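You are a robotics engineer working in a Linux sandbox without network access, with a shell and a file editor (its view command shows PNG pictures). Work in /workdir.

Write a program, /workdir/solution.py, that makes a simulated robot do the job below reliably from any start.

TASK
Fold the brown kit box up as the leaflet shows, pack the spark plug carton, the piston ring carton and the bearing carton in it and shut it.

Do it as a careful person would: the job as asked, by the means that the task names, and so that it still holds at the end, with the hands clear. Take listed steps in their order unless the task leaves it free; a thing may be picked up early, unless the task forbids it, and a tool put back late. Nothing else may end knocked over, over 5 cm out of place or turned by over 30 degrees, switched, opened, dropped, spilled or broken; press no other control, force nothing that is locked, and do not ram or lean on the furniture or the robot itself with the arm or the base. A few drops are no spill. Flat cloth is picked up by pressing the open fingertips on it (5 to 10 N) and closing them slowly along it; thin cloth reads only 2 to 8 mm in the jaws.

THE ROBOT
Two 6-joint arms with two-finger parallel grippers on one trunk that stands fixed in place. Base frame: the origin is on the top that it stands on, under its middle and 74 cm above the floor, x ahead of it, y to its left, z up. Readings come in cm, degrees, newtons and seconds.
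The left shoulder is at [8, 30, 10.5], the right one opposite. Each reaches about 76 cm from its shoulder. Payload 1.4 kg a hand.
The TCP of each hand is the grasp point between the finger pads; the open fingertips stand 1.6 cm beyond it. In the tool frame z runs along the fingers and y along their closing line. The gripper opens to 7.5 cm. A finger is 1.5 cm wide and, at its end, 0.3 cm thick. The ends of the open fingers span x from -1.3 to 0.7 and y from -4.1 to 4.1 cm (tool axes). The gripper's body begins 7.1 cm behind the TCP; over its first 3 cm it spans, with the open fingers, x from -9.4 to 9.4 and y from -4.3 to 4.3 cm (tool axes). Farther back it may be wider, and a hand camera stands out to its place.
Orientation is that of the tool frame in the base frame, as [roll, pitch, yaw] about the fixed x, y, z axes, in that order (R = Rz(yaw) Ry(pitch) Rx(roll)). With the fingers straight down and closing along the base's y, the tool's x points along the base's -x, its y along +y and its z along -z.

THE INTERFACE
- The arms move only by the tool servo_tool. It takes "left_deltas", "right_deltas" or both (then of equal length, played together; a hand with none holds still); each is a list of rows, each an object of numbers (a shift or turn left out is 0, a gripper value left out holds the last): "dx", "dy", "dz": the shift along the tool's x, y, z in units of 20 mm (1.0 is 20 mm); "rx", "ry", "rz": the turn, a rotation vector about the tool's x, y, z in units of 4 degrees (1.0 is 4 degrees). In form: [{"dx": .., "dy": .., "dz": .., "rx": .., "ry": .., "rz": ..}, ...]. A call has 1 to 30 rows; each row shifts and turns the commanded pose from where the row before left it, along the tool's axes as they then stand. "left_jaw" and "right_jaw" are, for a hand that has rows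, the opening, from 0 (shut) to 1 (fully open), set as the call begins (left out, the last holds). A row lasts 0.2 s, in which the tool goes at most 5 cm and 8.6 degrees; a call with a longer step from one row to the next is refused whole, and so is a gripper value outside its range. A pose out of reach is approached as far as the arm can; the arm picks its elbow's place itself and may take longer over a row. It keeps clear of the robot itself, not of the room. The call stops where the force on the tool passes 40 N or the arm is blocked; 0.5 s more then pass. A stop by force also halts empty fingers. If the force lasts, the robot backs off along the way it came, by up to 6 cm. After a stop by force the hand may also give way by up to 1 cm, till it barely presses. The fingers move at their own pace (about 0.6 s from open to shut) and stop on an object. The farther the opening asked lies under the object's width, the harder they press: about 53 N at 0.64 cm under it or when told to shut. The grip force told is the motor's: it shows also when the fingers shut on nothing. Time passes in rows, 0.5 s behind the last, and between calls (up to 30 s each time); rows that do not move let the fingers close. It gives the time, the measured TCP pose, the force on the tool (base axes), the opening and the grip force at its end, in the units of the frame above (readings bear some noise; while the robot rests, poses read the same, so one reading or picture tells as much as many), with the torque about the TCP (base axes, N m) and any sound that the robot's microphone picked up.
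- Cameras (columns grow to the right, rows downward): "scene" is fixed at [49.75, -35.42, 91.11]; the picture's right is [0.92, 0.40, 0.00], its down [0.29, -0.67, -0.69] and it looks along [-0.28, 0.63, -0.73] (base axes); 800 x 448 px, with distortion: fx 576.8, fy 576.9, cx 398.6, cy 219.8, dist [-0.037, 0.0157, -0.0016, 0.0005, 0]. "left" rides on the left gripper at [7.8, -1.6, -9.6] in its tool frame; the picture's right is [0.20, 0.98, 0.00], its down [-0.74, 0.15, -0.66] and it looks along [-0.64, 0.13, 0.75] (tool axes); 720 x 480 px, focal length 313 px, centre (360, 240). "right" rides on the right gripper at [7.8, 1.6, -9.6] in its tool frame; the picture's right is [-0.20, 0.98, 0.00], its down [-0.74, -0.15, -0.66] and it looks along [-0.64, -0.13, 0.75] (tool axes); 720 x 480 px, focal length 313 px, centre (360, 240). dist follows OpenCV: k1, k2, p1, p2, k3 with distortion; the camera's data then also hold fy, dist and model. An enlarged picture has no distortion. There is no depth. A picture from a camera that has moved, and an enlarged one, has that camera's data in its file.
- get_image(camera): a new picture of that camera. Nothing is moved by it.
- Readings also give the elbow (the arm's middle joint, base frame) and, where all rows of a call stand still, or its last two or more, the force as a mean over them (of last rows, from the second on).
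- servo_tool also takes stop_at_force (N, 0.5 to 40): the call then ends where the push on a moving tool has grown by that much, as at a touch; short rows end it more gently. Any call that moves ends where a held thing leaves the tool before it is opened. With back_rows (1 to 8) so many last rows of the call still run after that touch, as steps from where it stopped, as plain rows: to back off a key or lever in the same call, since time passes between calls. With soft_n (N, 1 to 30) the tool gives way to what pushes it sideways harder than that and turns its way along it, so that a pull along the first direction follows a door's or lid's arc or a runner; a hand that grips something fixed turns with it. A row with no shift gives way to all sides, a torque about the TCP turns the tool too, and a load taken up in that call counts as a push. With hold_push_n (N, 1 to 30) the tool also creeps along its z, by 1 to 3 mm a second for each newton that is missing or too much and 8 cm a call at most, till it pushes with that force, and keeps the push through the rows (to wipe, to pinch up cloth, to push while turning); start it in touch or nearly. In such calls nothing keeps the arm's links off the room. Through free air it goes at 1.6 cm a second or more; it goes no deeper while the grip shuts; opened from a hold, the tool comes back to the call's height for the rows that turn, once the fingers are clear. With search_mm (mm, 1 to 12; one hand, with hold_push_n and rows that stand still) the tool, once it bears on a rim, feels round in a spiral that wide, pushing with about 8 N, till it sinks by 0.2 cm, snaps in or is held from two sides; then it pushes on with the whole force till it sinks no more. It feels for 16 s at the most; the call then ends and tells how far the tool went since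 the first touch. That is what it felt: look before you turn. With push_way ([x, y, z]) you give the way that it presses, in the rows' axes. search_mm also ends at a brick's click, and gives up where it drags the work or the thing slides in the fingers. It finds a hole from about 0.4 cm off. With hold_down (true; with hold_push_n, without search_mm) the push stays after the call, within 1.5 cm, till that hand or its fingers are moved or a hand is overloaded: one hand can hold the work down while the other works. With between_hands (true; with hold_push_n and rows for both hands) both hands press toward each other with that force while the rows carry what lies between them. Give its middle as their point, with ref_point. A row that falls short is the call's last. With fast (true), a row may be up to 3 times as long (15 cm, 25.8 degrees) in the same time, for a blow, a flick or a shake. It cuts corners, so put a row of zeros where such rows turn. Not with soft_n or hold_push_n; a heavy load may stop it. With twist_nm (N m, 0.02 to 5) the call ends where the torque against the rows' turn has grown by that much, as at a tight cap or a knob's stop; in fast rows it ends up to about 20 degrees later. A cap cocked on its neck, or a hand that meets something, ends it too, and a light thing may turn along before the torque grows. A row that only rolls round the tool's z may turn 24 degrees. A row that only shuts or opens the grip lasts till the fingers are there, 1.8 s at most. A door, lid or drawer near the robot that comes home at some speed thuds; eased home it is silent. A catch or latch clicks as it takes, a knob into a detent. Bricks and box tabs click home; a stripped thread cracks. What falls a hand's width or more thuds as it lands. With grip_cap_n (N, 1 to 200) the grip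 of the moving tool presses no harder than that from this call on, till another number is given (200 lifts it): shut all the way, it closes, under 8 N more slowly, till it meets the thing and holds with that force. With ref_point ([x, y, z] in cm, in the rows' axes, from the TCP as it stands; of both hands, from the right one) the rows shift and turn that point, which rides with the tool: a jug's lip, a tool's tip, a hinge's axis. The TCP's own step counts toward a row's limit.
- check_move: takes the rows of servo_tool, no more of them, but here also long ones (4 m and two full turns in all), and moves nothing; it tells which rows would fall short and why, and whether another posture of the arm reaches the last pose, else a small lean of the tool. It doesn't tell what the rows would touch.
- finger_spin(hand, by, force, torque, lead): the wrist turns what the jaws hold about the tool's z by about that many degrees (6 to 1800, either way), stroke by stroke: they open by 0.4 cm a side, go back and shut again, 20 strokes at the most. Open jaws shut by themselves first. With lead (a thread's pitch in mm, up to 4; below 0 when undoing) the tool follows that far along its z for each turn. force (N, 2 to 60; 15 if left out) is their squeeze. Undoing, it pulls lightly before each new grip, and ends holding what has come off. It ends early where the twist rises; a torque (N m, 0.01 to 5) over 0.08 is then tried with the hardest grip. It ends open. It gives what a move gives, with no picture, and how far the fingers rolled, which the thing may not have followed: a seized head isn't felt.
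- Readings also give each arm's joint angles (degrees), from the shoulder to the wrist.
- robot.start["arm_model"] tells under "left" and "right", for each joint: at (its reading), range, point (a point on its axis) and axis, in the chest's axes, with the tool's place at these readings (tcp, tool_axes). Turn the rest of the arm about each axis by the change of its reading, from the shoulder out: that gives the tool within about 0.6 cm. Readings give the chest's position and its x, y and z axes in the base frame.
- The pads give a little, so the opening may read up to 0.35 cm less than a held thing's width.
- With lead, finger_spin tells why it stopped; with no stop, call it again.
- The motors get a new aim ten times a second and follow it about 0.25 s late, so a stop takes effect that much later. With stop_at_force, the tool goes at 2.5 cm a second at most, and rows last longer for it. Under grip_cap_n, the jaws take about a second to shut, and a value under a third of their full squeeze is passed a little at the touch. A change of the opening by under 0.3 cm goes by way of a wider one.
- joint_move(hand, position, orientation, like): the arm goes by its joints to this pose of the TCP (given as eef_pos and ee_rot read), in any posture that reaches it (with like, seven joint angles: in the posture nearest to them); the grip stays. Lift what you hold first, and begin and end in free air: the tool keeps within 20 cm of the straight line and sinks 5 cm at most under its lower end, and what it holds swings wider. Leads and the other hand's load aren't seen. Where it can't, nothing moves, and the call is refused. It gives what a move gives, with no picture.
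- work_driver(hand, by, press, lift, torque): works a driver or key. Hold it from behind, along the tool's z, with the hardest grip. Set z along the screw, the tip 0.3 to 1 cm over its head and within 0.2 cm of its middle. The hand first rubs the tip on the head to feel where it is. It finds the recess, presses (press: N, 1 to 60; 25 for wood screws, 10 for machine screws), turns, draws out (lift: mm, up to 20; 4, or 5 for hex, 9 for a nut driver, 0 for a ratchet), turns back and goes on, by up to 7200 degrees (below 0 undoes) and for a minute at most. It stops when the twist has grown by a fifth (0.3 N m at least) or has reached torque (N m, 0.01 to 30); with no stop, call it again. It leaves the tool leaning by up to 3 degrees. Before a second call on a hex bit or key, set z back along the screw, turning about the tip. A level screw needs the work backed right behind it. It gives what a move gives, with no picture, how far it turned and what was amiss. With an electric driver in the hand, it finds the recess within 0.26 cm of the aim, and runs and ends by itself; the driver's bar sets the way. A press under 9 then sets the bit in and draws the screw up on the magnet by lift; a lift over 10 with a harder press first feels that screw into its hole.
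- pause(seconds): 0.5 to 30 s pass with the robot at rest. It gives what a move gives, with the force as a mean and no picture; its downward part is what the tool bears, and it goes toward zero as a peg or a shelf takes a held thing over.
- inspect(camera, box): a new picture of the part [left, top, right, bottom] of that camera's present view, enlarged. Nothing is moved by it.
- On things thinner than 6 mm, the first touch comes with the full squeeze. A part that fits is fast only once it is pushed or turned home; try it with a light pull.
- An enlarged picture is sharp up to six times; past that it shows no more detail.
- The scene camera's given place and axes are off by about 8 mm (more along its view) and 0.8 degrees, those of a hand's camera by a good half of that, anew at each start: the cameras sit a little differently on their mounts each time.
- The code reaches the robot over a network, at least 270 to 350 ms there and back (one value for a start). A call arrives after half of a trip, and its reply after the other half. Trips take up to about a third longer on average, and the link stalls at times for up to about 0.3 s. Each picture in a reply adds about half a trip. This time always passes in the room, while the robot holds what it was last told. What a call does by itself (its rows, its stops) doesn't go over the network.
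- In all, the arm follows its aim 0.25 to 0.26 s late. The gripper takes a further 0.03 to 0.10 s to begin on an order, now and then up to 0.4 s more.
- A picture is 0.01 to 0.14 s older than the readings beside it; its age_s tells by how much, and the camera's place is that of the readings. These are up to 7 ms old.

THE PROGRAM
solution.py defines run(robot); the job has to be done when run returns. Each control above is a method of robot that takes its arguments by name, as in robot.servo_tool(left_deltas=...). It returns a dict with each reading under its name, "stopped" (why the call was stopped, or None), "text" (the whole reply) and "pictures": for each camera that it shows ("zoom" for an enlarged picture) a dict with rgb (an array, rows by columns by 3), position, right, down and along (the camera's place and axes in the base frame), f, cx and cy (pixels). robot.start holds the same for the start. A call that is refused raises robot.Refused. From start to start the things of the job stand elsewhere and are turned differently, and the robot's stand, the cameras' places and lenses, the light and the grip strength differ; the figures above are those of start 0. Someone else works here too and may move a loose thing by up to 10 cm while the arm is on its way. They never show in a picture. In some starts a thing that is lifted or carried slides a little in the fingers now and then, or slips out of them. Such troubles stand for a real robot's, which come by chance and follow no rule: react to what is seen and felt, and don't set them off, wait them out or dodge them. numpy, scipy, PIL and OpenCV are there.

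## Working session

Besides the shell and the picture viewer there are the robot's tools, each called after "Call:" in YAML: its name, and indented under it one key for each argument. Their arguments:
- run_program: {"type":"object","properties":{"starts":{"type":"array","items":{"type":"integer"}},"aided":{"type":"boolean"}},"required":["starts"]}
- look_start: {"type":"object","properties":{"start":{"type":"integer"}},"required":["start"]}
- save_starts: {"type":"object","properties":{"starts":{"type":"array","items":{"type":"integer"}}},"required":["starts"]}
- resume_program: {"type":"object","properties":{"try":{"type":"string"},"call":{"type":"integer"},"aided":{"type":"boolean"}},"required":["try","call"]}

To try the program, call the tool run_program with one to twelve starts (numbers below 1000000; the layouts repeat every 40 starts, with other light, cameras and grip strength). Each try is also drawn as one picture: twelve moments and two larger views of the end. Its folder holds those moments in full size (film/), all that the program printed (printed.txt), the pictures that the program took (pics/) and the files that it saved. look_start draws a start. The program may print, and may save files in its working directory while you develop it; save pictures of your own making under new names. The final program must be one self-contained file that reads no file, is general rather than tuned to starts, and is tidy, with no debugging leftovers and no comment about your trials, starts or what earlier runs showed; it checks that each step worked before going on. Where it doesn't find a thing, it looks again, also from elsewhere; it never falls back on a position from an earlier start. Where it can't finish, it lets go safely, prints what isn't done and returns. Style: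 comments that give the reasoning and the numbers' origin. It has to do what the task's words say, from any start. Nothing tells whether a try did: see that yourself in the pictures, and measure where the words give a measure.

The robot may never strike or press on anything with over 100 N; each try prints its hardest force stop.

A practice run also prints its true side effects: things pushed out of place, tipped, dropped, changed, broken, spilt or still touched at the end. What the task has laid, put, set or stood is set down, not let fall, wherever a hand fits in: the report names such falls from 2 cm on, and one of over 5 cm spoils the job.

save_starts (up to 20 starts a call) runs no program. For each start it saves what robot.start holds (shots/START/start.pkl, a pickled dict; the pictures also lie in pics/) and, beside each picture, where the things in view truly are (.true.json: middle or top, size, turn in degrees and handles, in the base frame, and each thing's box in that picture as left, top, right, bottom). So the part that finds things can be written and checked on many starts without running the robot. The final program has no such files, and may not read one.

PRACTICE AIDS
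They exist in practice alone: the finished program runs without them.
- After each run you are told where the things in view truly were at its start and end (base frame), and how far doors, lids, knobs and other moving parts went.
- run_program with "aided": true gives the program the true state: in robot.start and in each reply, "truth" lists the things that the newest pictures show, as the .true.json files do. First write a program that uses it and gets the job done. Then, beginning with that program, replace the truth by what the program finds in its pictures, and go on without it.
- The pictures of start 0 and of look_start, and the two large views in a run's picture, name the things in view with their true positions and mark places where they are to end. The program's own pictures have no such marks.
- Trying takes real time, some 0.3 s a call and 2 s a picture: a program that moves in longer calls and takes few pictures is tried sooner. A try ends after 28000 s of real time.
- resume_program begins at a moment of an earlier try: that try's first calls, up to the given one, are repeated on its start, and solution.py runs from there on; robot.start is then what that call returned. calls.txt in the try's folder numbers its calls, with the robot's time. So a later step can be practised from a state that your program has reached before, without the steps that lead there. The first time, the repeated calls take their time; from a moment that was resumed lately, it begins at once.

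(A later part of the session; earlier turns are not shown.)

```bash
cd /workdir && cat src/a_arm.py src/b_box.py src/c_rig.py
```

```text
"""Folds the brown kit box up, packs the three cartons and shuts the lid.

Lengths are in cm, angles in degrees, forces in N. A pose is a 4 x 4 matrix.
"""
import itertools
from collections import namedtuple

import cv2
import numpy as np
from scipy import ndimage
from scipy.optimize import least_squares
from scipy.spatial.transform import Rotation

# ---------------------------------------------------------------- geometry

X, Y, Z = np.eye(3)


def vec(*values):
    return np.array(values, float)


def rot(axis, angle):
    return Rotation.from_rotvec(np.radians(angle) * np.asarray(axis, float)).as_matrix()


def pose(axes=np.eye(3), place=(0, 0, 0)):
    T = np.eye(4)
    T[:3, :3], T[:3, 3] = axes, place
    return T


def planar(x, y, yaw):
    return pose(rot(Z, yaw), (x, y, 0))


def shifted(T, by):
    return pose(T[:3, :3], T[:3, 3] + by)


def apply(T, points):
    return np.asarray(points, float) @ T[:3, :3].T + T[:3, 3]


def wrap(angle, period=360):
    return (angle + period / 2) % period - period / 2


def turn_vector(A, B):
    """The turn from pose A to pose B, about A's axes."""
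    return Rotation.from_matrix(A[:3, :3].T @ B[:3, :3]).as_rotvec(degrees=True)


def between(A, B, share):
    return pose(A[:3, :3] @ rot(turn_vector(A, B), share), A[:3, 3] + share * (B[:3, 3] - A[:3, 3]))


def sin(angle):
    return np.sin(np.radians(angle))


def cos(angle):
    return np.cos(np.radians(angle))


def atan2(y, x):
    return np.degrees(np.arctan2(y, x))


# ---------------------------------------------------------------- the arms

HANDS = ("left", "right")
SIDE = {"left": 1, "right": -1}
OTHER = {"left": "right", "right": "left"}
TIP = 1.6  # from the TCP to the fingertips
OPEN = 7.5
# The work keeps to this side of x = 44: farther out the bench ends, or the leaflet leans back.
FAR_LIMIT = 44

# Link lengths and joint ranges as robot.start["arm_model"] gives them. Both arms
# are written with the left arm's signs; the third of the seven readings never moves.
UPPER_ARM, FOREARM, FOREARM_KINK, WRIST, HAND_Z, HAND_X = 26.4, 25.23, 13.76, 7.4, 16.6, 4.4
JOINT_MIN = vec(-148, -88, 2, -88, 2, -118)
JOINT_MAX = vec(173, 118, 175, 88, 178, 118)
# N m per radian: the ratio of the torque readings to the joints' distance from their aim.
STIFFNESS = vec(80, 80, 80, 10, 10, 10)
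# How far friction keeps each joint behind its aim in free air.
FRICTION_LAG = vec(0.2, 0.6, 0.4, 0.4, 0.4, 0.25)


def arm_root(hand):
    return vec(6, 30 * SIDE[hand], 10.5)


def joints(T, hand):
    """Joint angles for a TCP pose, or for many. Out of reach, the elbow comes out straight."""
    T = np.asarray(T)
    wrist = T[..., :3, :] @ vec(-HAND_X, 0, -HAND_Z, 1) - arm_root(hand)
    heading = atan2(wrist[..., 1], wrist[..., 0])
    # The parts of the tool's three axes that point away from the root, across that and up.
    ahead, aside, up = np.moveaxis(T[..., :3, :3], (-2, -1), (0, 1))
    out, across = cos(heading) * ahead + sin(heading) * aside, cos(heading) * aside - sin(heading) * ahead
    pitch = atan2(out[2], -up[2])
    swing = atan2(across[2], np.hypot(out[2], up[2]))
    unrolled = -cos(pitch) * out - sin(pitch) * up
    roll = atan2(unrolled[1], unrolled[0])
    far, high = np.hypot(wrist[..., 0], wrist[..., 1]) - 2 - WRIST * sin(pitch), wrist[..., 2] + WRIST * cos(pitch)
    bend = (far ** 2 + high ** 2 - UPPER_ARM ** 2 - FOREARM ** 2) / (2 * UPPER_ARM * FOREARM)
    bend = np.degrees(np.arccos(np.clip(bend, -1, 1)))
    shoulder = atan2(far, high) - atan2(FOREARM * sin(bend), UPPER_ARM + FOREARM * cos(bend))
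    elbow, side = bend + FOREARM_KINK, SIDE[hand]
    return np.stack([-side * heading, shoulder, elbow, 180 - pitch - shoulder - elbow, 90 + side * swing, side * roll], -1)


def link_frames(q, hand):
    """Frames (n, 7, 3, 4) of the root and the six links; mirror images for the right arm."""
    q = np.atleast_2d(q)[:, :, None]
    out, across = cos(q[:, 0]) * X - sin(q[:, 0]) * Y, sin(q[:, 0]) * X + cos(q[:, 0]) * Y

    def tilted(angle):
        return sin(angle) * out + cos(angle) * Z

    upper, fore, last = np.cumsum(q[:, 1:4], 1).transpose(1, 0, 2)
    root = arm_root("left") + 0 * out
    shoulder = root + 2 * out
    elbow = shoulder + UPPER_ARM * tilted(upper)
    knuckle = elbow + FOREARM * tilted(fore - FOREARM_KINK)
    wrist = knuckle + WRIST * tilted(last)
    z = sin(q[:, 4]) * tilted(last) - cos(q[:, 4]) * across
    unrolled = tilted(last + 90)
    x = cos(q[:, 5]) * unrolled - sin(q[:, 5]) * np.cross(z, unrolled)
    links = [(X + 0 * out, Z + 0 * out, root), (out, Z + 0 * out, root),
             (tilted(upper + 90), tilted(upper), shoulder), (tilted(fore + 90), tilted(fore), elbow),
             (unrolled, tilted(last), knuckle), (unrolled, z, wrist), (x, z, wrist + HAND_Z * z + HAND_X * x)]
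    frames = np.stack([np.stack([a, np.cross(c, a), c, p], 2) for a, c, p in links], 1)
    frames[:, :, 1] *= SIDE[hand]
    return frames


def tool_pose(q, hand):
    frame = link_frames(q, hand)[0, 6]
    return pose(frame[:, :3] * (1, SIDE[hand], 1), frame[:, 3])


def give(q, hand, force, point):
    """How far the aim must lie beyond the postures q for the soft joints to push with force at a point of the tool."""
    point = np.c_[np.atleast_2d(point) * (1, SIDE[hand], 1), np.ones(len(q))]
    places = [np.einsum("nij,nj->ni", link_frames(q + nudge, hand)[:, 6], point) for nudge in (0, *0.01 * np.eye(6))]
    torques = np.stack([((place - places[0]) / 100 / np.radians(0.01) * force).sum(1) for place in places[1:]], 1)
    return np.degrees(torques / STIFFNESS)


# Balls (link, x, y, z, radius) that wrap an arm, its hand and camera, and the pole between the arms.
BALLS = np.array(
    [(0, 0, 0, -7, 6), (1, 1, 0, -1, 5.5)]
    + [(2, 0, 0, z, 4) for z in (0, 5, 10, 15, 20)] + [(2, 0, y, 26.4, 4) for y in (-1.5, 1.5)]
    + [(3, -3, 0, 2, 4)] + [(3, -6, 0, z, 3.2) for z in (6, 10, 14, 18)]
    + [(3, -6, y, 24.5, 3.2) for y in (-1.3, 1.3)]
    + [(4, 0, 0, 2, 3.2), (4, -4, 0, 3.5, 3), (4, -7, 0, 7.4, 3.2), (4, -4, 0, 7.4, 3.2)]
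    + [(5, 0, 0, 0, 3.3), (5, 0, 0, 3, 3.2), (6, -4.4, 0, -11, 3.4)]
    + [(6, x, y, -8.6, 2.3) for x in (-7.5, -4, -0.5) for y in (-2.3, 2.3)]
    + [(6, 8.5, -2, -11, 2.6), (6, 4, -1, -12, 1.5)]
    + [(6, -2.5, y, -5.5, 2.2) for y in (-4, 4)] + [(6, 0, 0, 0, 1)]
    + [(0, -6, -30, z - 10.5, 4.5 if z < 9 else 2.5) for z in range(0, 50, 4)], float)
BALL_LINK, BALL_RADIUS = BALLS[:, 0].astype(int), BALLS[:, 4]
OWN_PAIRS = np.nonzero((BALL_LINK[:, None] >= 5) & (BALL_LINK <= 2) | (BALL_LINK[:, None] >= 2) & (BALLS[:, 2] < -20))


def ball_centres(q, hand):
    return np.einsum("nkij,kj->nki", link_frames(q, hand)[:, BALL_LINK], np.c_[BALLS[:, 1:4], np.ones(len(BALLS))])


def own_room(q, hand):
    """For each posture the least room, in cm, to the joints' stops (4 degrees count 1), to full stretch,
    to the robot itself and to what stands round the work."""
    q = np.atleast_2d(q)
    bend = q[:, 2] - FOREARM_KINK
    slack = UPPER_ARM + FOREARM - np.hypot(UPPER_ARM + FOREARM * cos(bend), FOREARM * sin(bend))
    room = np.minimum(np.minimum(q - JOINT_MIN, JOINT_MAX - q).min(1) / 4, slack)
    fit = room > 0
    centres, (i, j) = ball_centres(q[fit], hand), OWN_PAIRS
    own = np.linalg.norm(centres[:, i] - centres[:, j], axis=2) - BALL_RADIUS[i] - BALL_RADIUS[j]
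    beyond = FAR_LIMIT + 3.5 + 0.6 * centres[..., 2] - centres[..., 0] - BALL_RADIUS
    room[fit] = np.minimum(room[fit], np.c_[own, beyond].min(1))
    return room


def arms_gap(q):
    """The gap between the two arms; q gives each one posture, or one for every moment."""
    moving = BALL_LINK > 1
    left, right = (ball_centres(q[hand], hand)[:, moving] for hand in HANDS)
    radius = BALL_RADIUS[moving]
    return (np.linalg.norm(left[:, :, None] - right[:, None], axis=3) - radius[:, None] - radius).min((1, 2))


# ---------------------------------------------------------------- the blank

# Measured on rectified pictures of the flat blank. Its frame stands under the middle of
# the floor, with y from the front wall to the lid. The creases lie in the card's mid-plane.
CARD = 0.3
HALF_WIDTH, HALF_DEPTH, WALL = 9.15, 6.9, 5.31


def both_halves(half):
    return half + [(-x, y) for x, y in reversed(half)]


def blank_panels():
    """name: (parent, middle of the crease, heading from the crease into the panel, outline)."""
    panels = {
        "floor": (None, (0, 0), 0, both_halves([(9.15, -6.9), (9.15, 6.9)])),
        "front wall": ("floor", (0, -6.9), -90, both_halves([(9.25, -12.21), (9.25, -6.9)])),
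        "wall top": ("front wall", (0, -12.21), -90, both_halves([(8.85, -12.88), (8.85, -12.21)])),
        "inner wall": ("wall top", (0, -12.88), -90, both_halves([(8.55, -17.95), (8.82, -12.88)])),
        "back wall": ("floor", (0, 6.9), 90, both_halves([(9.15, 6.9), (9.15, 12.22)])),
        "lid": ("back wall", (0, 12.22), 90, both_halves([(8.68, 12.22), (8.68, 25.02)])),
        "lid flap": ("lid", (0, 25.02), 90, both_halves([(8.2, 25.02), (7.05, 29.5)])),
    }
    wall = vec((9.15, -6.57), (14.46, -6.57), (14.46, 6.57), (9.15, 6.57))
    ear = vec((9.4, 6.57), (14.3, 6.57), (14.3, 10.55), (13.25, 12.55), (9.4, 12.55))
    wing = vec((8.7, 12.9), (10.3, 13.7), (11.7, 15.2), (13.2, 17.8), (13.2, 22.55), (8.7, 24.3))
    for side, s in (("left", -1), ("right", 1)):
        panels[f"{side} side"] = ("floor", (9.15 * s, 0), 90 - 90 * s, (wall * (s, 1))[::s])
        panels[f"{side} lid wing"] = ("lid", (8.68 * s, 20.2), 90 - 90 * s, (wing * (s, 1))[::s])
        for end, e in (("front", -1), ("back", 1)):
            panels[f"{side} {end} ear"] = (f"{side} side", (11.85 * s, 6.57 * e), 90 * e, (ear * (s, e))[::s * e])
    return panels


PANELS = blank_panels()
FOLDS = list(PANELS)[1:]
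# A crease's frame: x into the unfolded panel, y along the crease, z to the inside of the box.
CREASES = {name: pose(rot(Z, heading), (*middle, CARD / 2)) for name, (_, middle, heading, _) in PANELS.items()}
WIDTHS = {name: max((outline - vec(*middle)) @ vec(cos(heading), sin(heading)))
          for name, (_, middle, heading, outline) in PANELS.items()}


class Box:
    """Where the box stands (x, y, heading) and how far each crease is folded."""

    def __init__(self, place, angles=None):
        self.place = vec(*place)
        self.angles = {**dict.fromkeys(FOLDS, 0.0), **(angles or {})}
        self.frame = planar(*place)

    def crease(self, name):
        return self.panel(PANELS[name][0]) @ CREASES[name]

    def panel(self, name):
        """Takes the points of the flat blank to where this panel is now."""
        if name == "floor":
            return self.frame
        return self.crease(name) @ pose(rot(-Y, self.angles[name])) @ np.linalg.inv(CREASES[name])

    def at(self, place):
        return Box(place, self.angles)

    def folded(self, angles):
        return Box(self.place, {**self.angles, **angles})

    def curl(self):
        return self.angles["wall top"] + self.angles["inner wall"]

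    def corners(self, names=PANELS):
        return np.vstack([apply(self.panel(name), np.insert(PANELS[name][3], 2, CARD / 2, 1)) for name in names])


# ---------------------------------------------------------------- moving


class Trouble(Exception):
    """A move that did not go as planned; the step may be tried again."""


def wrist_terms(T, hand):
    """Bearing, distance and height of the fingertips from the arm's root; the wrist's pitch, swing and roll."""
    q, tip = joints(T, hand), apply(T, TIP * Z) - arm_root(hand) * (1, 1, 0)
    return vec(-SIDE[hand] * atan2(tip[1], tip[0]), np.hypot(*tip[:2]), tip[2], 180 - q[1:4].sum(), q[4], q[5])


def from_wrist_terms(terms, hand):
    """The pose for wrist_terms. High up the wrist cannot point down, so the fingers tip outward as needed."""
    bearing, distance, height, pitch, swing, roll = terms
    for pitch in pitch + np.arange(0, 90, 2):
        frames = link_frames(vec(0, 0, 90, 90 - pitch, swing, roll), "left")[0]
        aside = (frames[6] @ vec(0, 0, TIP, 1) - frames[5, :, 3])[1]
        heading = bearing + np.degrees(np.arcsin(np.clip(aside / distance, -1, 1)))
        axes = tool_pose(vec(heading, 0, 90, 90 - pitch, swing, roll), hand)[:3, :3]
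        tip = arm_root(hand) * (1, 1, 0) + vec(distance * cos(bearing), -SIDE[hand] * distance * sin(bearing), height)
        T = pose(axes, tip - TIP * axes[:, 2])
        if joints(T, hand)[3] < JOINT_MAX[3] - 6:
            break
    return T


class Arms:
    """Moves the hands through true poses: it allows for the joints' zero errors and their friction."""

    def __init__(self, robot):
        self.robot, self.reply = robot, robot.start
        self.zero_error = {hand: np.zeros(6) for hand in HANDS}
        self.aim = {hand: self.read_joints(hand) for hand in HANDS}
        self.sent = {hand: tool_pose(self.aim[hand], hand) for hand in HANDS}
        self.lead = {hand: np.zeros(6) for hand in HANDS}
        self.heard = ""

    def read_joints(self, hand):
        axes = Rotation.from_euler("xyz", self.reply[hand + "_ee_rot"], degrees=True).as_matrix()
        return joints(pose(axes, self.reply[hand + "_eef_pos"]), hand)

    def posture(self, hand):
        return self.read_joints(hand) + self.zero_error[hand]

    def pose(self, hand):
        return tool_pose(self.posture(hand), hand)

    def aimed(self, hand):
        return tool_pose(self.aim[hand] + self.zero_error[hand], hand)

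    def opening(self, hand):
        return self.reply[hand + "_opening"]

    def force(self, hand):
        return vec(*self.reply.get(hand + "_mean force", self.reply[hand + "_contact_force"]))

    def move(self, ways, jaws=None, grip=None, step=3.0, turn=7.0, still=0):
        """Plays lists of poses for one hand or both; jaws gives openings in cm, set as the move begins."""
        jaws = jaws or {}
        ways = {hand: [self.aimed(hand), *ways.get(hand, [])] for hand in {**ways, **jaws}}
        legs = max(2, *map(len, ways.values()))
        ways = {hand: way + way[-1:] * (legs - len(way)) for hand, way in ways.items()}
        path = []
        for leg in range(legs - 1):
            ends = {hand: way[leg:leg + 2] for hand, way in ways.items()}
            rows = max(max(np.linalg.norm((B - A)[:3, 3]) / step, np.linalg.norm(turn_vector(A, B)) / turn)
                       for A, B in ends.values())
            for share in np.linspace(0, 1, int(rows) + 2)[1:]:
                path.append({hand: between(A, B, share) for hand, (A, B) in ends.items()})
        path += path[-1:] * still
        orders = {hand + "_jaw": float(np.clip(width / OPEN, 0, 1)) for hand, width in jaws.items()}
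        if grip:
            orders["grip_cap_n"] = grip
        for first in range(0, len(path), 30):
            rows = {hand + "_deltas": [self.row(hand, poses[hand]) for poses in path[first:first + 30]]
                    for hand in ways}
            self.play(ways, **rows, **orders)

    def row(self, hand, T):
        """The next row toward T. Each joint's aim leads by its friction lag, the way it last went."""
        q = joints(T, hand) - self.zero_error[hand]
        change = np.clip(2 * (q - self.aim[hand]), -FRICTION_LAG, FRICTION_LAG)
        self.lead[hand] = np.clip(self.lead[hand] + change, -FRICTION_LAG, FRICTION_LAG)
        self.aim[hand], last = q, self.sent[hand]
        goal = tool_pose(q + self.lead[hand], hand)
        shift, turn = last[:3, :3].T @ (goal - last)[:3, 3], turn_vector(last, goal)
        # A row may go 5 cm and 8.6 degrees; what is over is made up in the next.
        shift, turn = shift / max(1, np.linalg.norm(shift) / 4.9), turn / max(1, np.linalg.norm(turn) / 8.5)
        self.sent[hand] = last @ pose(rot(turn, 1), shift)
        return dict(zip(("dx", "dy", "dz", "rx", "ry", "rz"), map(float, (*shift / 2, *turn / 4))))

    def play(self, hands, **orders):
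        self.reply = self.robot.servo_tool(**orders)
        self.heard += self.reply["text"]
        if self.reply["stopped"] or "out of reach" in self.reply["text"]:
            # After a stop the robot counts the next rows from where the hands have got to.
            for hand in hands:
                self.aim[hand], self.lead[hand] = self.read_joints(hand), np.zeros(6)
                self.sent[hand] = tool_pose(self.aim[hand], hand)
            raise Trouble(self.reply["stopped"] or "a pose was out of reach")

    def route(self, hand, goal, height):
        """A way to goal with the fingertips at this height, clear of the robot and the other arm."""
        start, end = wrist_terms(self.aimed(hand), hand), wrist_terms(goal, hand)
        other = self.posture(OTHER[hand])
        best = (-np.inf, None)
        for outward, aside in ((0, 0), (4, 0), (-4, 0), (0, 15), (8, 0), (5, 15), (-5, 15), (0, 30), (12, 0), (6, 30)):
            count = 2 + int(max(abs(end - start) * (1, 2, 0, 1, 1, 1)) + 4 * abs(outward) + 2 * aside) // 18
            way = []
            for share in np.linspace(0, 1, count):
                terms = start + share * (end - start) + sin(180 * share) * vec(-aside, outward, 0, 0, 0, 0)
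                terms[2] = max(terms[2], height)
                way.append(from_wrist_terms(terms, hand))
            q = np.array([joints(T, hand) for T in way])
            room = min(*own_room(q, hand), *arms_gap({hand: q, OTHER[hand]: other}))
            if room > best[0] + 0.2:
                best = (room, way)
            if room > 1.4:
                break
        return best[1] + [goal]

    def travel(self, hand, goal, height=8.5, jaw=None):
        self.move({hand: self.route(hand, goal, height)}, {} if jaw is None else {hand: jaw}, step=4.5, turn=8)
```

```bash
cd /workdir && cat src/e_fold.py
```

```text
# ---------------------------------------------------------------- hand movements at the box

DOWN = np.diag([-1.0, 1, -1])
Aim = namedtuple("Aim", "pose force point")
Step = namedtuple("Step", "hand aims jaw grip step still", defaults=(None, None, 2.0, 0))


class Hold:
    """A hand in a frame: fingers down, closing along its x, the camera toward one end of its y (flip),
    tipped toward -y by tilt. A lean is toward +x."""

    def __init__(self, frame, flip, tilt=0):
        self.frame, self.flip, self.tilt = frame, flip, tilt

    def at(self, x, y, z, lean=0, finger=0, push=(0, 0, 0)):
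        """Puts the point of the tips' line that lies finger cm from its middle at (x, y, z)."""
        axes = rot(Y, lean) @ rot(X, self.tilt) @ rot(Z, -90 * self.flip) @ DOWN
        # The tips are 1.2 cm wide, and a tipped hand leads with a corner.
        point = vec(-0.6 * self.flip * np.sign(self.tilt), finger * self.flip, TIP)
        return Aim(self.frame @ pose(axes, vec(x, y, z) - axes @ point), self.frame[:3, :3] @ push, point)

    def along(self, angle, radius, y=0, **rest):
        """The fingers along a panel that is folded by angle, their tips radius from its crease."""
        return self.at(radius * cos(angle), y, radius * sin(angle), 90 - angle, **rest)


def postures(aims, frames, hand):
    """Joint aims (frames, aims, 6) for aims that are given in each of these frames."""
    poses, forces, points = map(np.array, zip(*aims))
    frames = np.array(frames)
    q = joints(frames[:, None] @ poses, hand)
    loaded = forces.any(1)
    if loaded.any():
        forces = np.einsum("fij,aj->fai", frames[:, :3, :3], forces[loaded])
        q[:, loaded] += give(q[:, loaded].reshape(-1, 6), hand, forces.reshape(-1, 3),
                             np.tile(points[loaded], (len(frames), 1))).reshape(len(frames), -1, 6)
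    return q


def script_room(script, frames):
    """The least room that the arms have in a list of steps, for each frame it could be played in."""
    frames, room, held = np.array(frames), np.full(len(frames), 9.0), {}
    for hand, aims, *_ in script:
        fit = room > 0
        if not aims or not fit.any():
            continue
        aims = aims[:-1:3] + aims[-1:]
        q = {hand: postures(aims, frames[fit], hand).reshape(-1, 6)}
        gaps = own_room(q[hand], hand)
        if OTHER[hand] in held:
            q[OTHER[hand]] = postures(held[OTHER[hand]], frames[fit], OTHER[hand])[:, 0].repeat(len(aims), 0)
            gaps = np.minimum(gaps, arms_gap(q))
        room[fit], held[hand] = np.minimum(room[fit], gaps.reshape(fit.sum(), -1).min(1)), aims[-1:]
    return room


def pinch_up(box, name, hand, flip, tilt, y=0):
    hold, press = Hold(box.crease(name), flip, tilt), 28
    x = -1.5
    width = WIDTHS[name] * cos(box.angles[name]) - x - 0.2

    def pressed(opening):
        return hold.at(x, y, 0.05, 3, -opening / 2, -press * Z)._replace(point=vec(0, -0.2 * opening * flip, TIP))

    return [Step(hand, [hold.at(x, y, 3.5, 3, -OPEN / 2)], jaw=OPEN),
            Step(hand, [hold.at(x, y, 0.2, 3, -OPEN / 2), pressed(OPEN)], step=1, still=1),
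            Step(hand, [pressed(width)], jaw=0, grip=15, still=6),
            Step(hand, [hold.at(x, y, 0.05, -lean, -width / 2, -press * Z) for lean in range(0, 41, 8)], step=1),
            Step(hand, [hold.at(x, y, 0.2, -30, -OPEN / 2)], jaw=OPEN, still=1),
            Step(hand, [hold.at(x, y, 4, -15, -OPEN / 2)])]


def scoop(box, name, hand, flip, tilt, y=0, lean=36):
    hold, opening = Hold(CREASES[name], flip, tilt), 3.0
    edge, _, high = apply(np.linalg.inv(CREASES[name]) @ box.panel(name) @ CREASES[name], WIDTHS[name] * X)
    depth = min(2.8, high / cos(lean))
    x, z = edge - depth * sin(lean) - 0.5, high - depth * cos(lean) - 0.1
    return [Step(hand, [hold.at(edge + 1.2, y, 4, lean, opening / 2)], jaw=opening),
            Step(hand, [hold.at(edge + 1.2, y, z, lean, opening / 2), hold.at(x, y, z, lean, opening / 2)], step=1.5),
            Step(hand, [hold.at(x - 0.5, y, z + 0.5, lean)], jaw=0, grip=35, step=0.4, still=3)]


def crease_over(box, name, hand, flip, tilt, y=0, top=155):
    hold, angle, width = Hold(box.crease(name), flip, tilt), box.angles[name], WIDTHS[name]
    taking = (scoop if angle < 45 else grip_wall)(box, name, hand, flip, tilt, y)
    return taking + [
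        Step(hand, [hold.along(a, 2.3, y, push=vec(1, 0, min(0, 80 - a) / 12))
                    for a in np.linspace(max(54, angle), top, 10)], still=24),
        Step(hand, [hold.along(a, 2.5, y) for a in np.linspace(top, 108, 5)]),
        Step(hand, [hold.along(96, 3, y)], jaw=4, still=1),
        Step(hand, [hold.along(90, width + 2.5, y)])]


def pin_down(hand, flip, y, tilt, press=20):
    hold = Hold(np.eye(4), flip, tilt)
    return [Step(hand, [hold.at(0, y, 8)], jaw=0.5),
            Step(hand, [hold.at(0, y, 0.4), hold.at(0, y, 0.1, push=-press * Z)], step=1.5)]


def wipe_ear(box, name, hand, flip, tilt):
    s, e = np.sign(PANELS[name][1])
    side = box.angles[PANELS[name][0]]
    hold, radius, opening = Hold(np.eye(4), flip, -e * tilt), 4.2, 4.5

    def at(angle, z=1.5, force=0):
        x = HALF_WIDTH - radius * sin(angle) + (0.3 + 3 * cos(side)) * max(cos(angle), 0)
        return hold.at(s * x, e * (6.9 + radius * cos(angle)), z + radius * cos(side) * max(sin(angle), 0), s * 8 * np.clip((100 - angle) / 50, 0, 1),
                       s * opening / 2, force * vec(-s * cos(angle), -e * sin(angle), 0))

    start = min(box.angles[name], 60) - 24
    return [Step(hand, [at(start, 7.5)], jaw=opening),
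            Step(hand, [at(start)] + [at(a, force=1 + a / 80) for a in np.linspace(start + 20, 133, 10)], step=1.5, still=12),
            Step(hand, [at(110), at(80), at(65), at(65, 7.5)])]


def grip_wall(box, name, hand, flip, tilt=0, y=0):
    hold, angle = Hold(box.crease(name), flip, tilt), box.angles[name]
    return [Step(hand, [hold.along(angle, WIDTHS[name] + 2.5, y)], jaw=3.5),
            Step(hand, [hold.along(angle + 3, 2.3, y)]),
            Step(hand, [], jaw=0, grip=45, still=3)]


def set_wall(box, name, angle, hand, flip, tilt):
    start, hold = grip_wall(box, name, hand, flip, tilt), Hold(box.crease(name), flip, tilt)
    return start + [Step(hand, [hold.along(angle, 2.3, push=-3 * Z)], still=2),
                    Step(hand, [hold.along(angle, 2.3)], jaw=3.5, still=1), Step(hand, [hold.along(angle, 8)])]


def let_go(gripping):
    return [Step(gripping[0].hand, [], jaw=3.0, still=1), gripping[0]._replace(jaw=None)]


def moved(aim, by, force=None):
    return Aim(by @ aim.pose, by[:3, :3] @ aim.force if force is None else force, aim.point)


def carry(box, name, hand, flip, tilt, frames):
    """Slides the box through these frames by a wall that stands."""
    start = grip_wall(box, name, hand, flip, tilt)
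    return ([step._replace(aims=[moved(aim, frames[0]) for aim in step.aims]) for step in start]
            + [Step(hand, [moved(start[1].aims[0], frame) for frame in frames], step=3, still=1)]
            + [step._replace(aims=[moved(aim, frames[-1]) for aim in step.aims]) for step in let_go(start)])


def drag(spot, hand, flip, tilt, frames):
    """Slides a flat thing through these frames under the open fingertips, which stand along its y.
    They hold on it with a friction of about 1, and it on the bench with about 0.4."""
    hold, press = Hold(pose(rot(Z, 90), spot), flip, tilt), 14
    ways = np.gradient([apply(frame, spot) for frame in frames], axis=0)
    ways /= np.hypot(np.linalg.norm(ways, axis=1), 0.3)[:, None]
    down = hold.at(0, 0, -0.2, push=-press * Z)
    return [Step(hand, [moved(hold.at(0, 0, 4), frames[0])], jaw=OPEN),
            Step(hand, [moved(hold.at(0, 0, 0.2), frames[0]), moved(down, frames[0])]
                 + [moved(down, frame, press * (0.45 * way - Z)) for frame, way in zip(frames, ways)], still=2),
            Step(hand, [moved(aim, frames[-1]) for aim in (down, hold.at(0, 0, 0), hold.at(0, 0, 4))])]


def lift_pin(pin):
    return [Step(pin[0].hand, [pin[1].aims[0], pin[0].aims[0]], step=3)]


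def on_inner_wall(wall, curl, along, off=0):
    """A point of the inner wall in the frame of the front wall's crease; curl is the sum of the two upper creases."""
    parts = ((WALL, wall), (WIDTHS["wall top"], wall + curl / 4), (along, wall + curl), (off, wall + curl - 90))
    return sum(length * vec(cos(angle), 0, sin(angle)) for length, angle in parts)


def lead_front(box, hand, flip, tilt):
    hold, wall, curl = Hold(CREASES["front wall"], flip, tilt), P.get('lw', 55), P.get('lc', 45)

    def at(wall, curl, along=2.9):
        return hold.at(*on_inner_wall(wall, curl, along), 90 - wall - curl)

    return scoop(box, "inner wall", hand, flip, tilt) + [
        Step(hand, [at(*angles) for angles in np.linspace((5, 50), (wall, curl), 6)], still=8),
        Step(hand, [at(0.75 * wall, 0.75 * curl), at(0.5 * wall, 0.5 * curl)]),
        Step(hand, [], jaw=3, still=1),
        Step(hand, [at(0.5 * wall, 0.5 * curl, 7.5)])]


def roll(box, hand, flip, tilt=0):
    hold, wall, curl = Hold(CREASES["front wall"], flip, tilt), box.angles["front wall"], box.curl()
    w, steep, deep = P.get('w', 4.8), P.get('steep', 40), P.get('d', 1.9)

    def on(wall, curl, opening, along=P.get('s', 3.0), off=0, extra=0 * Z):
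        push = (1 + curl / 50) * (off == 0) * vec(-sin(wall + curl), 0, cos(wall + curl))
        lean = np.clip(120 - (wall + curl) / 2, 0, 52)
        return hold.at(*on_inner_wall(wall, curl, along, off + 0.2), lean, -opening / 2, push + extra)

    opening = (P.get('o', 1) + deep * sin(steep)) / cos(steep)
    def over(push):
        return hold.at(-0.7 - deep * sin(steep), 0, WALL + 0.5 - deep * cos(steep), steep, -opening / 2, push)

    clamp = Step(hand, [hold.at(-0.4, 0, 2.6, -3, push=vec(-4, 0, -5))], jaw=0, grip=40, step=1, still=2)
    return [Step(hand, [on(wall, curl, 0, 7.5, 1.2)], jaw=0),
            Step(hand, [on(wall, curl, 0, off=1.6), on(max(wall, 38), max(curl, 15), 0), on(max(wall, 52), max(curl, 40), 0)]),
            Step(hand, [on(max(wall, 54), max(curl, 42), w)], jaw=w, step=0.8),
            Step(hand, [on(62, max(curl, 55), w), on(72, max(curl, 80), w), on(82, 100, w), on(88, 120, w, extra=-4 * X)], step=1.5),
            Step(hand, [on(90, 145, 3.2, extra=-8 * X - 2 * Z)], jaw=3.2, grip=40, step=1),
            clamp] + P.get('n', 2) * [
            Step(hand, [over(-6 * X)], jaw=opening),
            Step(hand, [over(vec(-P.get('h', 8), 0, -P.get('v', 28)))], step=1, still=8),
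            Step(hand, [over(-6 * X - 3 * Z), hold.at(-1, 0, 2.8, 15, push=-5 * X)]), clamp] + [
            Step(hand, [hold.at(-0.3, 0, 2.6)], jaw=3, still=2),
            Step(hand, [hold.at(-0.3, 0, 8.5)])]
```

```bash
cd /workdir && cat src/f_job.py src/dev.py x/lib.py mk fl pr ls.py lb.py lg.py
```

```text
# ---------------------------------------------------------------- the job

FLIPS = (1, -1)
POSTS = vec((0, 0), (6, 30), (6, -30))  # the pole and the arms' feet; only flat card passes under them
TRAY_HALF = vec(6.5, 12.5)
PLACES = vec(*itertools.product(range(16, 33, 2), range(-40, 41, 3), range(-180, 180, 10)))


def frames_of(places):
    x, y, yaw = np.transpose(places)
    return np.array([[cos(yaw), -sin(yaw), 0 * x, x], [sin(yaw), cos(yaw), 0 * x, y],
                     [0 * x, 0 * x, 1 + 0 * x, 0 * x], [0 * x, 0 * x, 0 * x, 1 + 0 * x]]).transpose(2, 0, 1)


def choices(*lists):
    return itertools.product(*lists)


class Job:
    def __init__(self, arms, eyes):
        self.arms, self.eyes = arms, eyes
        self.box, self.tray = None, None

    def look(self, *names):
        self.box, self.tray = self.eyes.look(names)

    def park(self, hand):
        goal = from_wrist_terms(vec(-10, 28, 15, 10, 90, 0), hand)
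        if abs(joints(goal, hand) - self.arms.posture(hand)).max() > 5:
            self.arms.travel(hand, goal)

    def play(self, script, frame=np.eye(4)):
        arms, waiting = self.arms, set(HANDS)
        aims = [postures(step.aims, [frame], step.hand)[0] if step.aims else [] for step in script]
        first = script[0].hand
        own = np.vstack([q for step, q in zip(script, aims) if step.hand == first and step.aims])
        if arms_gap({first: own, OTHER[first]: arms.posture(OTHER[first])}).min() < 5:
            self.park(OTHER[first])
        for step, q in zip(script, aims):
            hand, poses = step.hand, [tool_pose(each, step.hand) for each in q]
            if hand in waiting:
                waiting.remove(hand)
                arms.travel(hand, poses[0], jaw=step.jaw)
            else:
                arms.move({hand: poses}, {} if step.jaw is None else {hand: step.jaw}, step.grip, step.step,
                          still=step.still)
            self.eyes.note(step)

    def roomiest(self, scripts, frame=np.eye(4)):
        """The first of the scripts that has ample room, else the one with the most."""
        rooms = np.minimum([script_room(script, [frame])[0] for script in scripts], 2.5)
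        return scripts[int(np.argmax(rooms))], rooms.max()

    def clear_at(self, box, places):
        """Whether the box would lie clear of the tray, the robot and the leaflet at each place."""
        corners = box.at((0, 0, 0)).corners()
        corners = np.vstack([corners, (corners + corners * (-1, 1, 1)) / 2])
        points = np.einsum("fij,nj->fni", frames_of(places), np.insert(corners, 3, 1, 1))
        on_tray = (abs(points @ np.linalg.inv(planar(*self.tray)).T)[..., :2] < TRAY_HALF + 1).all(2)
        at_post = (np.linalg.norm(points[:, :, None, :2] - POSTS, axis=3).min(2) < 7) & (corners[:, 2] > 0.7)
        return ~(on_tray | at_post | (points[..., 0] > FAR_LIMIT) | (points[..., 0] < -8)).any(1)

    def way_to(self, goal):
        """Places that lead the box to goal, drawn in where it would swing out; and how many are not clear."""
        start, change, ways = self.box.place, goal - self.box.place, []
        corners = self.box.at((0, 0, 0)).corners()
        for turn in (wrap(change[2]), wrap(change[2]) - np.copysign(360, wrap(change[2]))):
            share = np.linspace(0, 1, 3 + int(np.hypot(*change[:2]) / 4 + abs(turn) / 10))[:, None]
            way = start + share * (*change[:2], turn)
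            reach = frames_of(way)[:, 0, :3] @ corners.T
            way[1:, 0] = np.clip(way[:, 0], -7.9 - reach.min(1), FAR_LIMIT - 0.1 - reach.max(1))[1:]
            ways.append((np.sum(~self.clear_at(self.box, way)[2:]), way))
        return min(ways, key=lambda pair: pair[0])

    def move_box(self, goal):
        for attempt in range(6):
            miss = goal - self.box.place
            if attempt and np.hypot(*miss[:2]) < 1.5 and abs(wrap(miss[2])) < 4:
                return
            frames, box = frames_of(self.way_to(goal)[1]), self.box.at((0, 0, 0))
            walls = [name for name in ("left side", "right side") if box.angles[name] > 60]
            spots = [(x * s, y, CARD) for x, y in ((11.8, 7.2), (11.8, -7.2), (10.4, 19.3)) for s in (1, -1)]
            # One hold may not last the whole way; then the next takes over.
            for count in range(len(frames), 1, -1):
                ways = list(choices(HANDS, FLIPS, (0, 20, -20), [frames[:count]]))
                script, room = self.roomiest(
                    [carry(box, name, *way) for way in ways for name in walls]
                    or [drag(spot, *way) for way in ways for spot in spots])
                if room > 1.5:
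                    break
            self.play(script)
            self.look()

    def work(self, scripts, after=None):
        """Plays the best of scripts(box), after moving the box to where the arms have room for it."""
        for attempt in range(4):
            box = self.box.at((0, 0, 0))
            options, result = scripts(box), box.folded(after or {})
            script, room = self.roomiest(options, self.box.frame)
            if room > (1.5, 0.5)[attempt > 0] and (attempt or self.clear_at(result, [self.box.place])[0]):
                return self.play(script, self.box.frame)
            places = PLACES[self.clear_at(box, PLACES) & self.clear_at(result, PLACES)]
            rooms = np.max([script_room(script, frames_of(places)) for script in options], 0)
            change = places - self.box.place
            worth = np.minimum(rooms, 3.5) - np.hypot(*change.T[:2]) / 40 - abs(wrap(change[:, 2])) / 120
            goal = min(places[np.argsort(-worth)[:12]], key=lambda place: self.way_to(place)[0])
            print('goal', goal, rooms[(places == goal).all(1)], 'here', round(room, 1))
            self.move_box(goal)
        raise Trouble("no room for the arms")

    def raise_side(self, name):
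        ways = [(hand, flip, tilt, y) for tilt, y, hand, flip in choices((0, -20, 20), (0, -3, 3), HANDS, FLIPS)]
        for attempt in range(5):
            if self.box.angles[name] > 86:
                return
            if self.box.angles[name] < 12:
                self.work(lambda box: [pinch_up(box, name, h, f, t / 2, y) for h, f, t, y in ways], {name: 85})
            else:
                self.work(lambda box: [crease_over(box, name, *way) for way in ways], {name: 85})
            self.look(name)
        raise Trouble("side")

    def fold_ear(self, name):
        e = np.sign(PANELS[name][1][1])
        for attempt in range(3):
            if self.box.angles[name] > 70:
                return
            if attempt == 2:
                raise Trouble(name)

            def scripts(box):
                return [pin + wipe_ear(box, name, hand, e, tilt) + lift_pin(pin)
                        for tilt, hand, flip in choices((42,), HANDS, FLIPS)
                        for pin in [pin_down(OTHER[hand], flip, -14 * e, 20 * e)]]
            self.work(scripts)
            self.look(name)


# ---- development only
import pickle, builtins
from PIL import Image
np.set_printoptions(precision=2, suppress=True, linewidth=200)
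_out = []
def print(*a):
    if not _out: _out.append(open('out.txt', 'w'))
    builtins.print(*a, file=_out[0], flush=True)
DQ15 = {'left': vec(-2.7, 1, .4, .3, -4.2, -4), 'right': vec(-.9, .1, .2, .6, -.2, -3)}
short = lambda n: ''.join(w[0] for w in n.split()) if n != 'lid' else n
class Spy:
    def __init__(s, robot):
        s.r, s.start, s.Refused, s.truth, s.log, s.local = robot, robot.start, robot.Refused, {}, [], type(robot).__name__ == 'Sim'
        s.note('start', robot.start, {})
    def note(s, name, r, k):
        if 'left_eef_pos' in r: s.last = r
        s.now = {t['name'].replace('brown kit box ', ''): t for t in r.get('truth', [])}; s.truth.update(s.now)
        s.log.append(dict(name=name, read={k: v for k, v in s.last.items() if k not in ('pictures', 'truth', 'text')}, truth=s.now, pics=r['pictures'], args=k))
        extra = [l for l in r['text'].split('\n') if l and not l.startswith(('clock', 'left_', 'right_', 'chest', 'left joints', 'right joints', 'stops so'))]
        if extra and name == 'servo_tool': print('  !', len(s.log) - 1, [e[:200] for e in extra])
        return r
    def __getattr__(s, name): return lambda **k: s.note(name, getattr(s.r, name)(**k), k)
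    def box(s):
        b = s.truth['brown kit box']; return Box((*b['centre'][:2], b['yaw']), {n: s.truth[n]['now'] for n in FOLDS if n in s.truth})
    def say(s, tag, *hs, **view):
        a = s.arms; Bi = np.linalg.inv(s.box().frame); b = s.now.get('brown kit box', {}); f = lambda v: str(np.round(v, 1).tolist()).replace(' ', '')
        print(len(s.log) - 1, tag, *[f"{h[0]} c{f(apply(Bi @ a.aimed(h), TIP * Z))} r{f(apply(Bi @ a.pose(h), TIP * Z))} F{f(Bi[:3, :3] @ a.force(h))} o{a.opening(h)}" for h in hs], '|', f(b.get('centre', 0)), b.get('yaw'), b.get('tilt') or '',
              ' '.join(f"{short(k)}={t['now']:.0f}" for k, t in s.now.items() if abs(t.get('now', 0)) > 1.5), s.r.contacts() if s.local and view.pop('c', 0) else '')
        if s.local and view: s.r.snap(tag, **view)
    def zoom(s, P, rad, name=None):
        if s.local: return
        c = s.__dict__.get('sc') or s.start['pictures'].get('scene') or s.get_image(camera='scene')['pictures']['scene']; s.sc = c
        d = np.asarray(P) - c['position']; z = d @ c['along']; u = d @ c['right'] / z * c['f'] + c['cx']; v = d @ c['down'] / z * c['f'] + c['cy']; k = rad / z * c['f']
        r = s.inspect(camera='scene', box=[int(max(0, u - k)), int(max(0, v - k)), int(min(800, u + k)), int(min(448, v + k))])
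        if name: Image.fromarray(r['pictures']['zoom']['rgb']).save(name + '.png')
    def see(s, *cams):
        for c in cams or ['scene']: s.get_image(camera=c)
        return s.box()
def run(robot):
    s = Spy(robot); s.arms = a = Arms(s)
    if not s.local: a.zero_error = DQ15
    try: exp(s, a)
    except Trouble as e: print('TROUBLE', e)
    finally:
        print('clock', s.last['clock'])
        if not s.local: pickle.dump(s.log, open('log.pkl', 'wb'))
def best_hold(frame, keys, hands=HANDS, tilts=(0, -10, 10, -20, 20)):
    c = [Hold(h, frame, f, t) for h in hands for f in (1, -1) for t in tilts]
    r = [min(3, k.room(keys(k))) - abs(k.tilt) / 30 for k in c]; k = c[int(np.argmax(r))]
    print('hold', k.hand, k.flip, k.tilt, round(k.room(keys(k)), 1)); return k
def park(a, h): a.travel(h, from_wrist_terms(vec(-10, 30, 16, 10, 90, 0), h))
P=globals().get('P',{})
class TrueEyes:
    verbose=0;view={}
    def __init__(e,s): e.s=s
    def look(e,names):
        s=e.s;seen=set()
        for c in('scene',getattr(e,'h','left'),OTHER[getattr(e,'h','left')]):
            s.see(c);seen|=set(s.now)
            if seen>={'brown kit box',*names}: break
        s.now={k:s.truth[k] for k in seen};s.say('look');t=s.truth.get('spares tray',dict(centre=(28,48),yaw=18));return s.box(),(*t['centre'][:2],t['yaw'])
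    def note(e,step):
        e.h=step.hand
        if e.verbose: e.s.say('  step',step.hand,**e.view)
def job(s,a):
    j=Job(a,TrueEyes(s));j.look(*FOLDS);return j
def split(sc,n=2):
    return [st._replace(aims=st.aims[i:i+n],still=st.still*(i+n>=len(st.aims))) for st in sc for i in range(0,max(1,len(st.aims)),n)]
#!/bin/bash
# mk exp.py [out]: experiment build
cd /workdir; cat src/[a-f]_*.py src/dev.py x/lib.py $1 > ${2:-solution.py}
#!/bin/bash
sed "s/'base.left finger-*1': [0-9.]*,* *//g; s/right finger-1/B/g; s/right finger1/A/g; s/[lr]be=[0-9]* //g; s/inner wall/iw/g; s/front wall/fw/g; s/wall top/wt/g; s/left front ear/lfe/g; s/right front ear/rfe/g; s/'//g; s/  step . c\[[^]]*\]//" | cut -c1-260
#!/bin/bash
cat $(ls -d /workdir/runs/* | tail -${1:-1} | head -1)/out.txt
"""ls.py exp.py [k=v ...]: run an experiment on the replica; exp.py may define setup(**k)->Sim"""
import sys,os,runpy,subprocess
sys.path.insert(0,'/workdir');import sim
d=f'/tmp/ls{os.getpid()}';os.makedirs(d);subprocess.run(['/workdir/mk',sys.argv[1],d+'/s.py']);os.chdir(d)
P={k:eval(v) for k,v in (a.split('=',1) for a in sys.argv[2:])}
g=runpy.run_path('s.py',dict(P=P,Sim=sim.Sim,layout=sim.layout));r=g['setup']()
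try: g['run'](r)
finally: r.film();print(open('out.txt').read())
"""lb.py exp.py k=[values] ...: sweep on the replica, prints lines starting with RES (and TROUBLE)"""
import sys,os,runpy,subprocess,itertools,multiprocessing as mp
os.environ['OMP_NUM_THREADS']=os.environ['OPENBLAS_NUM_THREADS']='1'
sys.path.insert(0,'/workdir');import sim
S=f'/tmp/lb{os.getpid()}.py';subprocess.run(['/workdir/mk',sys.argv[1],S])
G={k:(lambda v:list(v) if isinstance(v,(list,range)) else [v])(eval(v)) for k,v in (a.split('=',1) for a in sys.argv[2:])}
seeds=G.pop('seed',[0])
def one(P):
    d=f'/tmp/ls{os.getpid()}';os.makedirs(d,exist_ok=True);os.chdir(d)
    g=runpy.run_path(S,dict(P=P,Sim=sim.Sim,layout=sim.layout));r=g['setup']();r.snap=lambda *a,**k:0;g['run'](r)
    t=open('out.txt').read()
    return ' '.join(l.replace('RES ','') for l in t.split('\n') if l.startswith(('RES','TROUBLE')))+('*' if 'ARM TOUCH' in t else '')
C=[dict(zip(G,v)) for v in itertools.product(*G.values())]
with mp.Pool(2) as p: R=p.map(one,[dict(c,seed=s) for c in C for s in seeds],1)
for i,c in enumerate(C): print(' '.join(f'{k}={v}' for k,v in c.items() if len(G[k])>1),':',' | '.join(R[i*len(seeds):(i+1)*len(seeds)]))
import sys,glob,pickle,subprocess
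exec(subprocess.run('cat src/[a-e]_*.py src/dev.py',shell=True,capture_output=True,text=True).stdout.replace('def print(','def _p('))
d=sorted(glob.glob('runs/*'))[-1] if len(sys.argv)<4 else glob.glob(f'runs/{sys.argv[3]}*')[0];L=pickle.load(open(d+'/log.pkl','rb'));B=np.eye(4);f=lambda v:str(np.round(v,1).tolist()).replace(' ','')
for i,l in enumerate(L):
    b=l['truth'].get('brown kit box')
    if b: B=planar(*b['centre'][:2],b['yaw'])
    if int(sys.argv[1])<=i<=int(sys.argv[2]) and l['name']=='servo_tool':
        r=l['read'];o=[]
        for h in HANDS:
            if h+'_deltas' in l['args']:
                q=joints(pose(Rotation.from_euler('xyz',r[h+'_ee_rot'],degrees=True).as_matrix(),r[h+'_eef_pos']),h)+DQ15[h]
                o+=[h[0],len(l['args'][h+'_deltas']),f(apply(np.linalg.inv(B)@tool_pose(q,h),TIP*Z)),'F'+f(B[:3,:3].T@r[h+'_contact_force']),r[h+'_opening']]
        print(i,*o,b and (f(b['centre']),b['yaw']),' '.join(f"{short(k)}={t['now']:.0f}" for k,t in l['truth'].items() if abs(t.get('now',0))>1.5))
```

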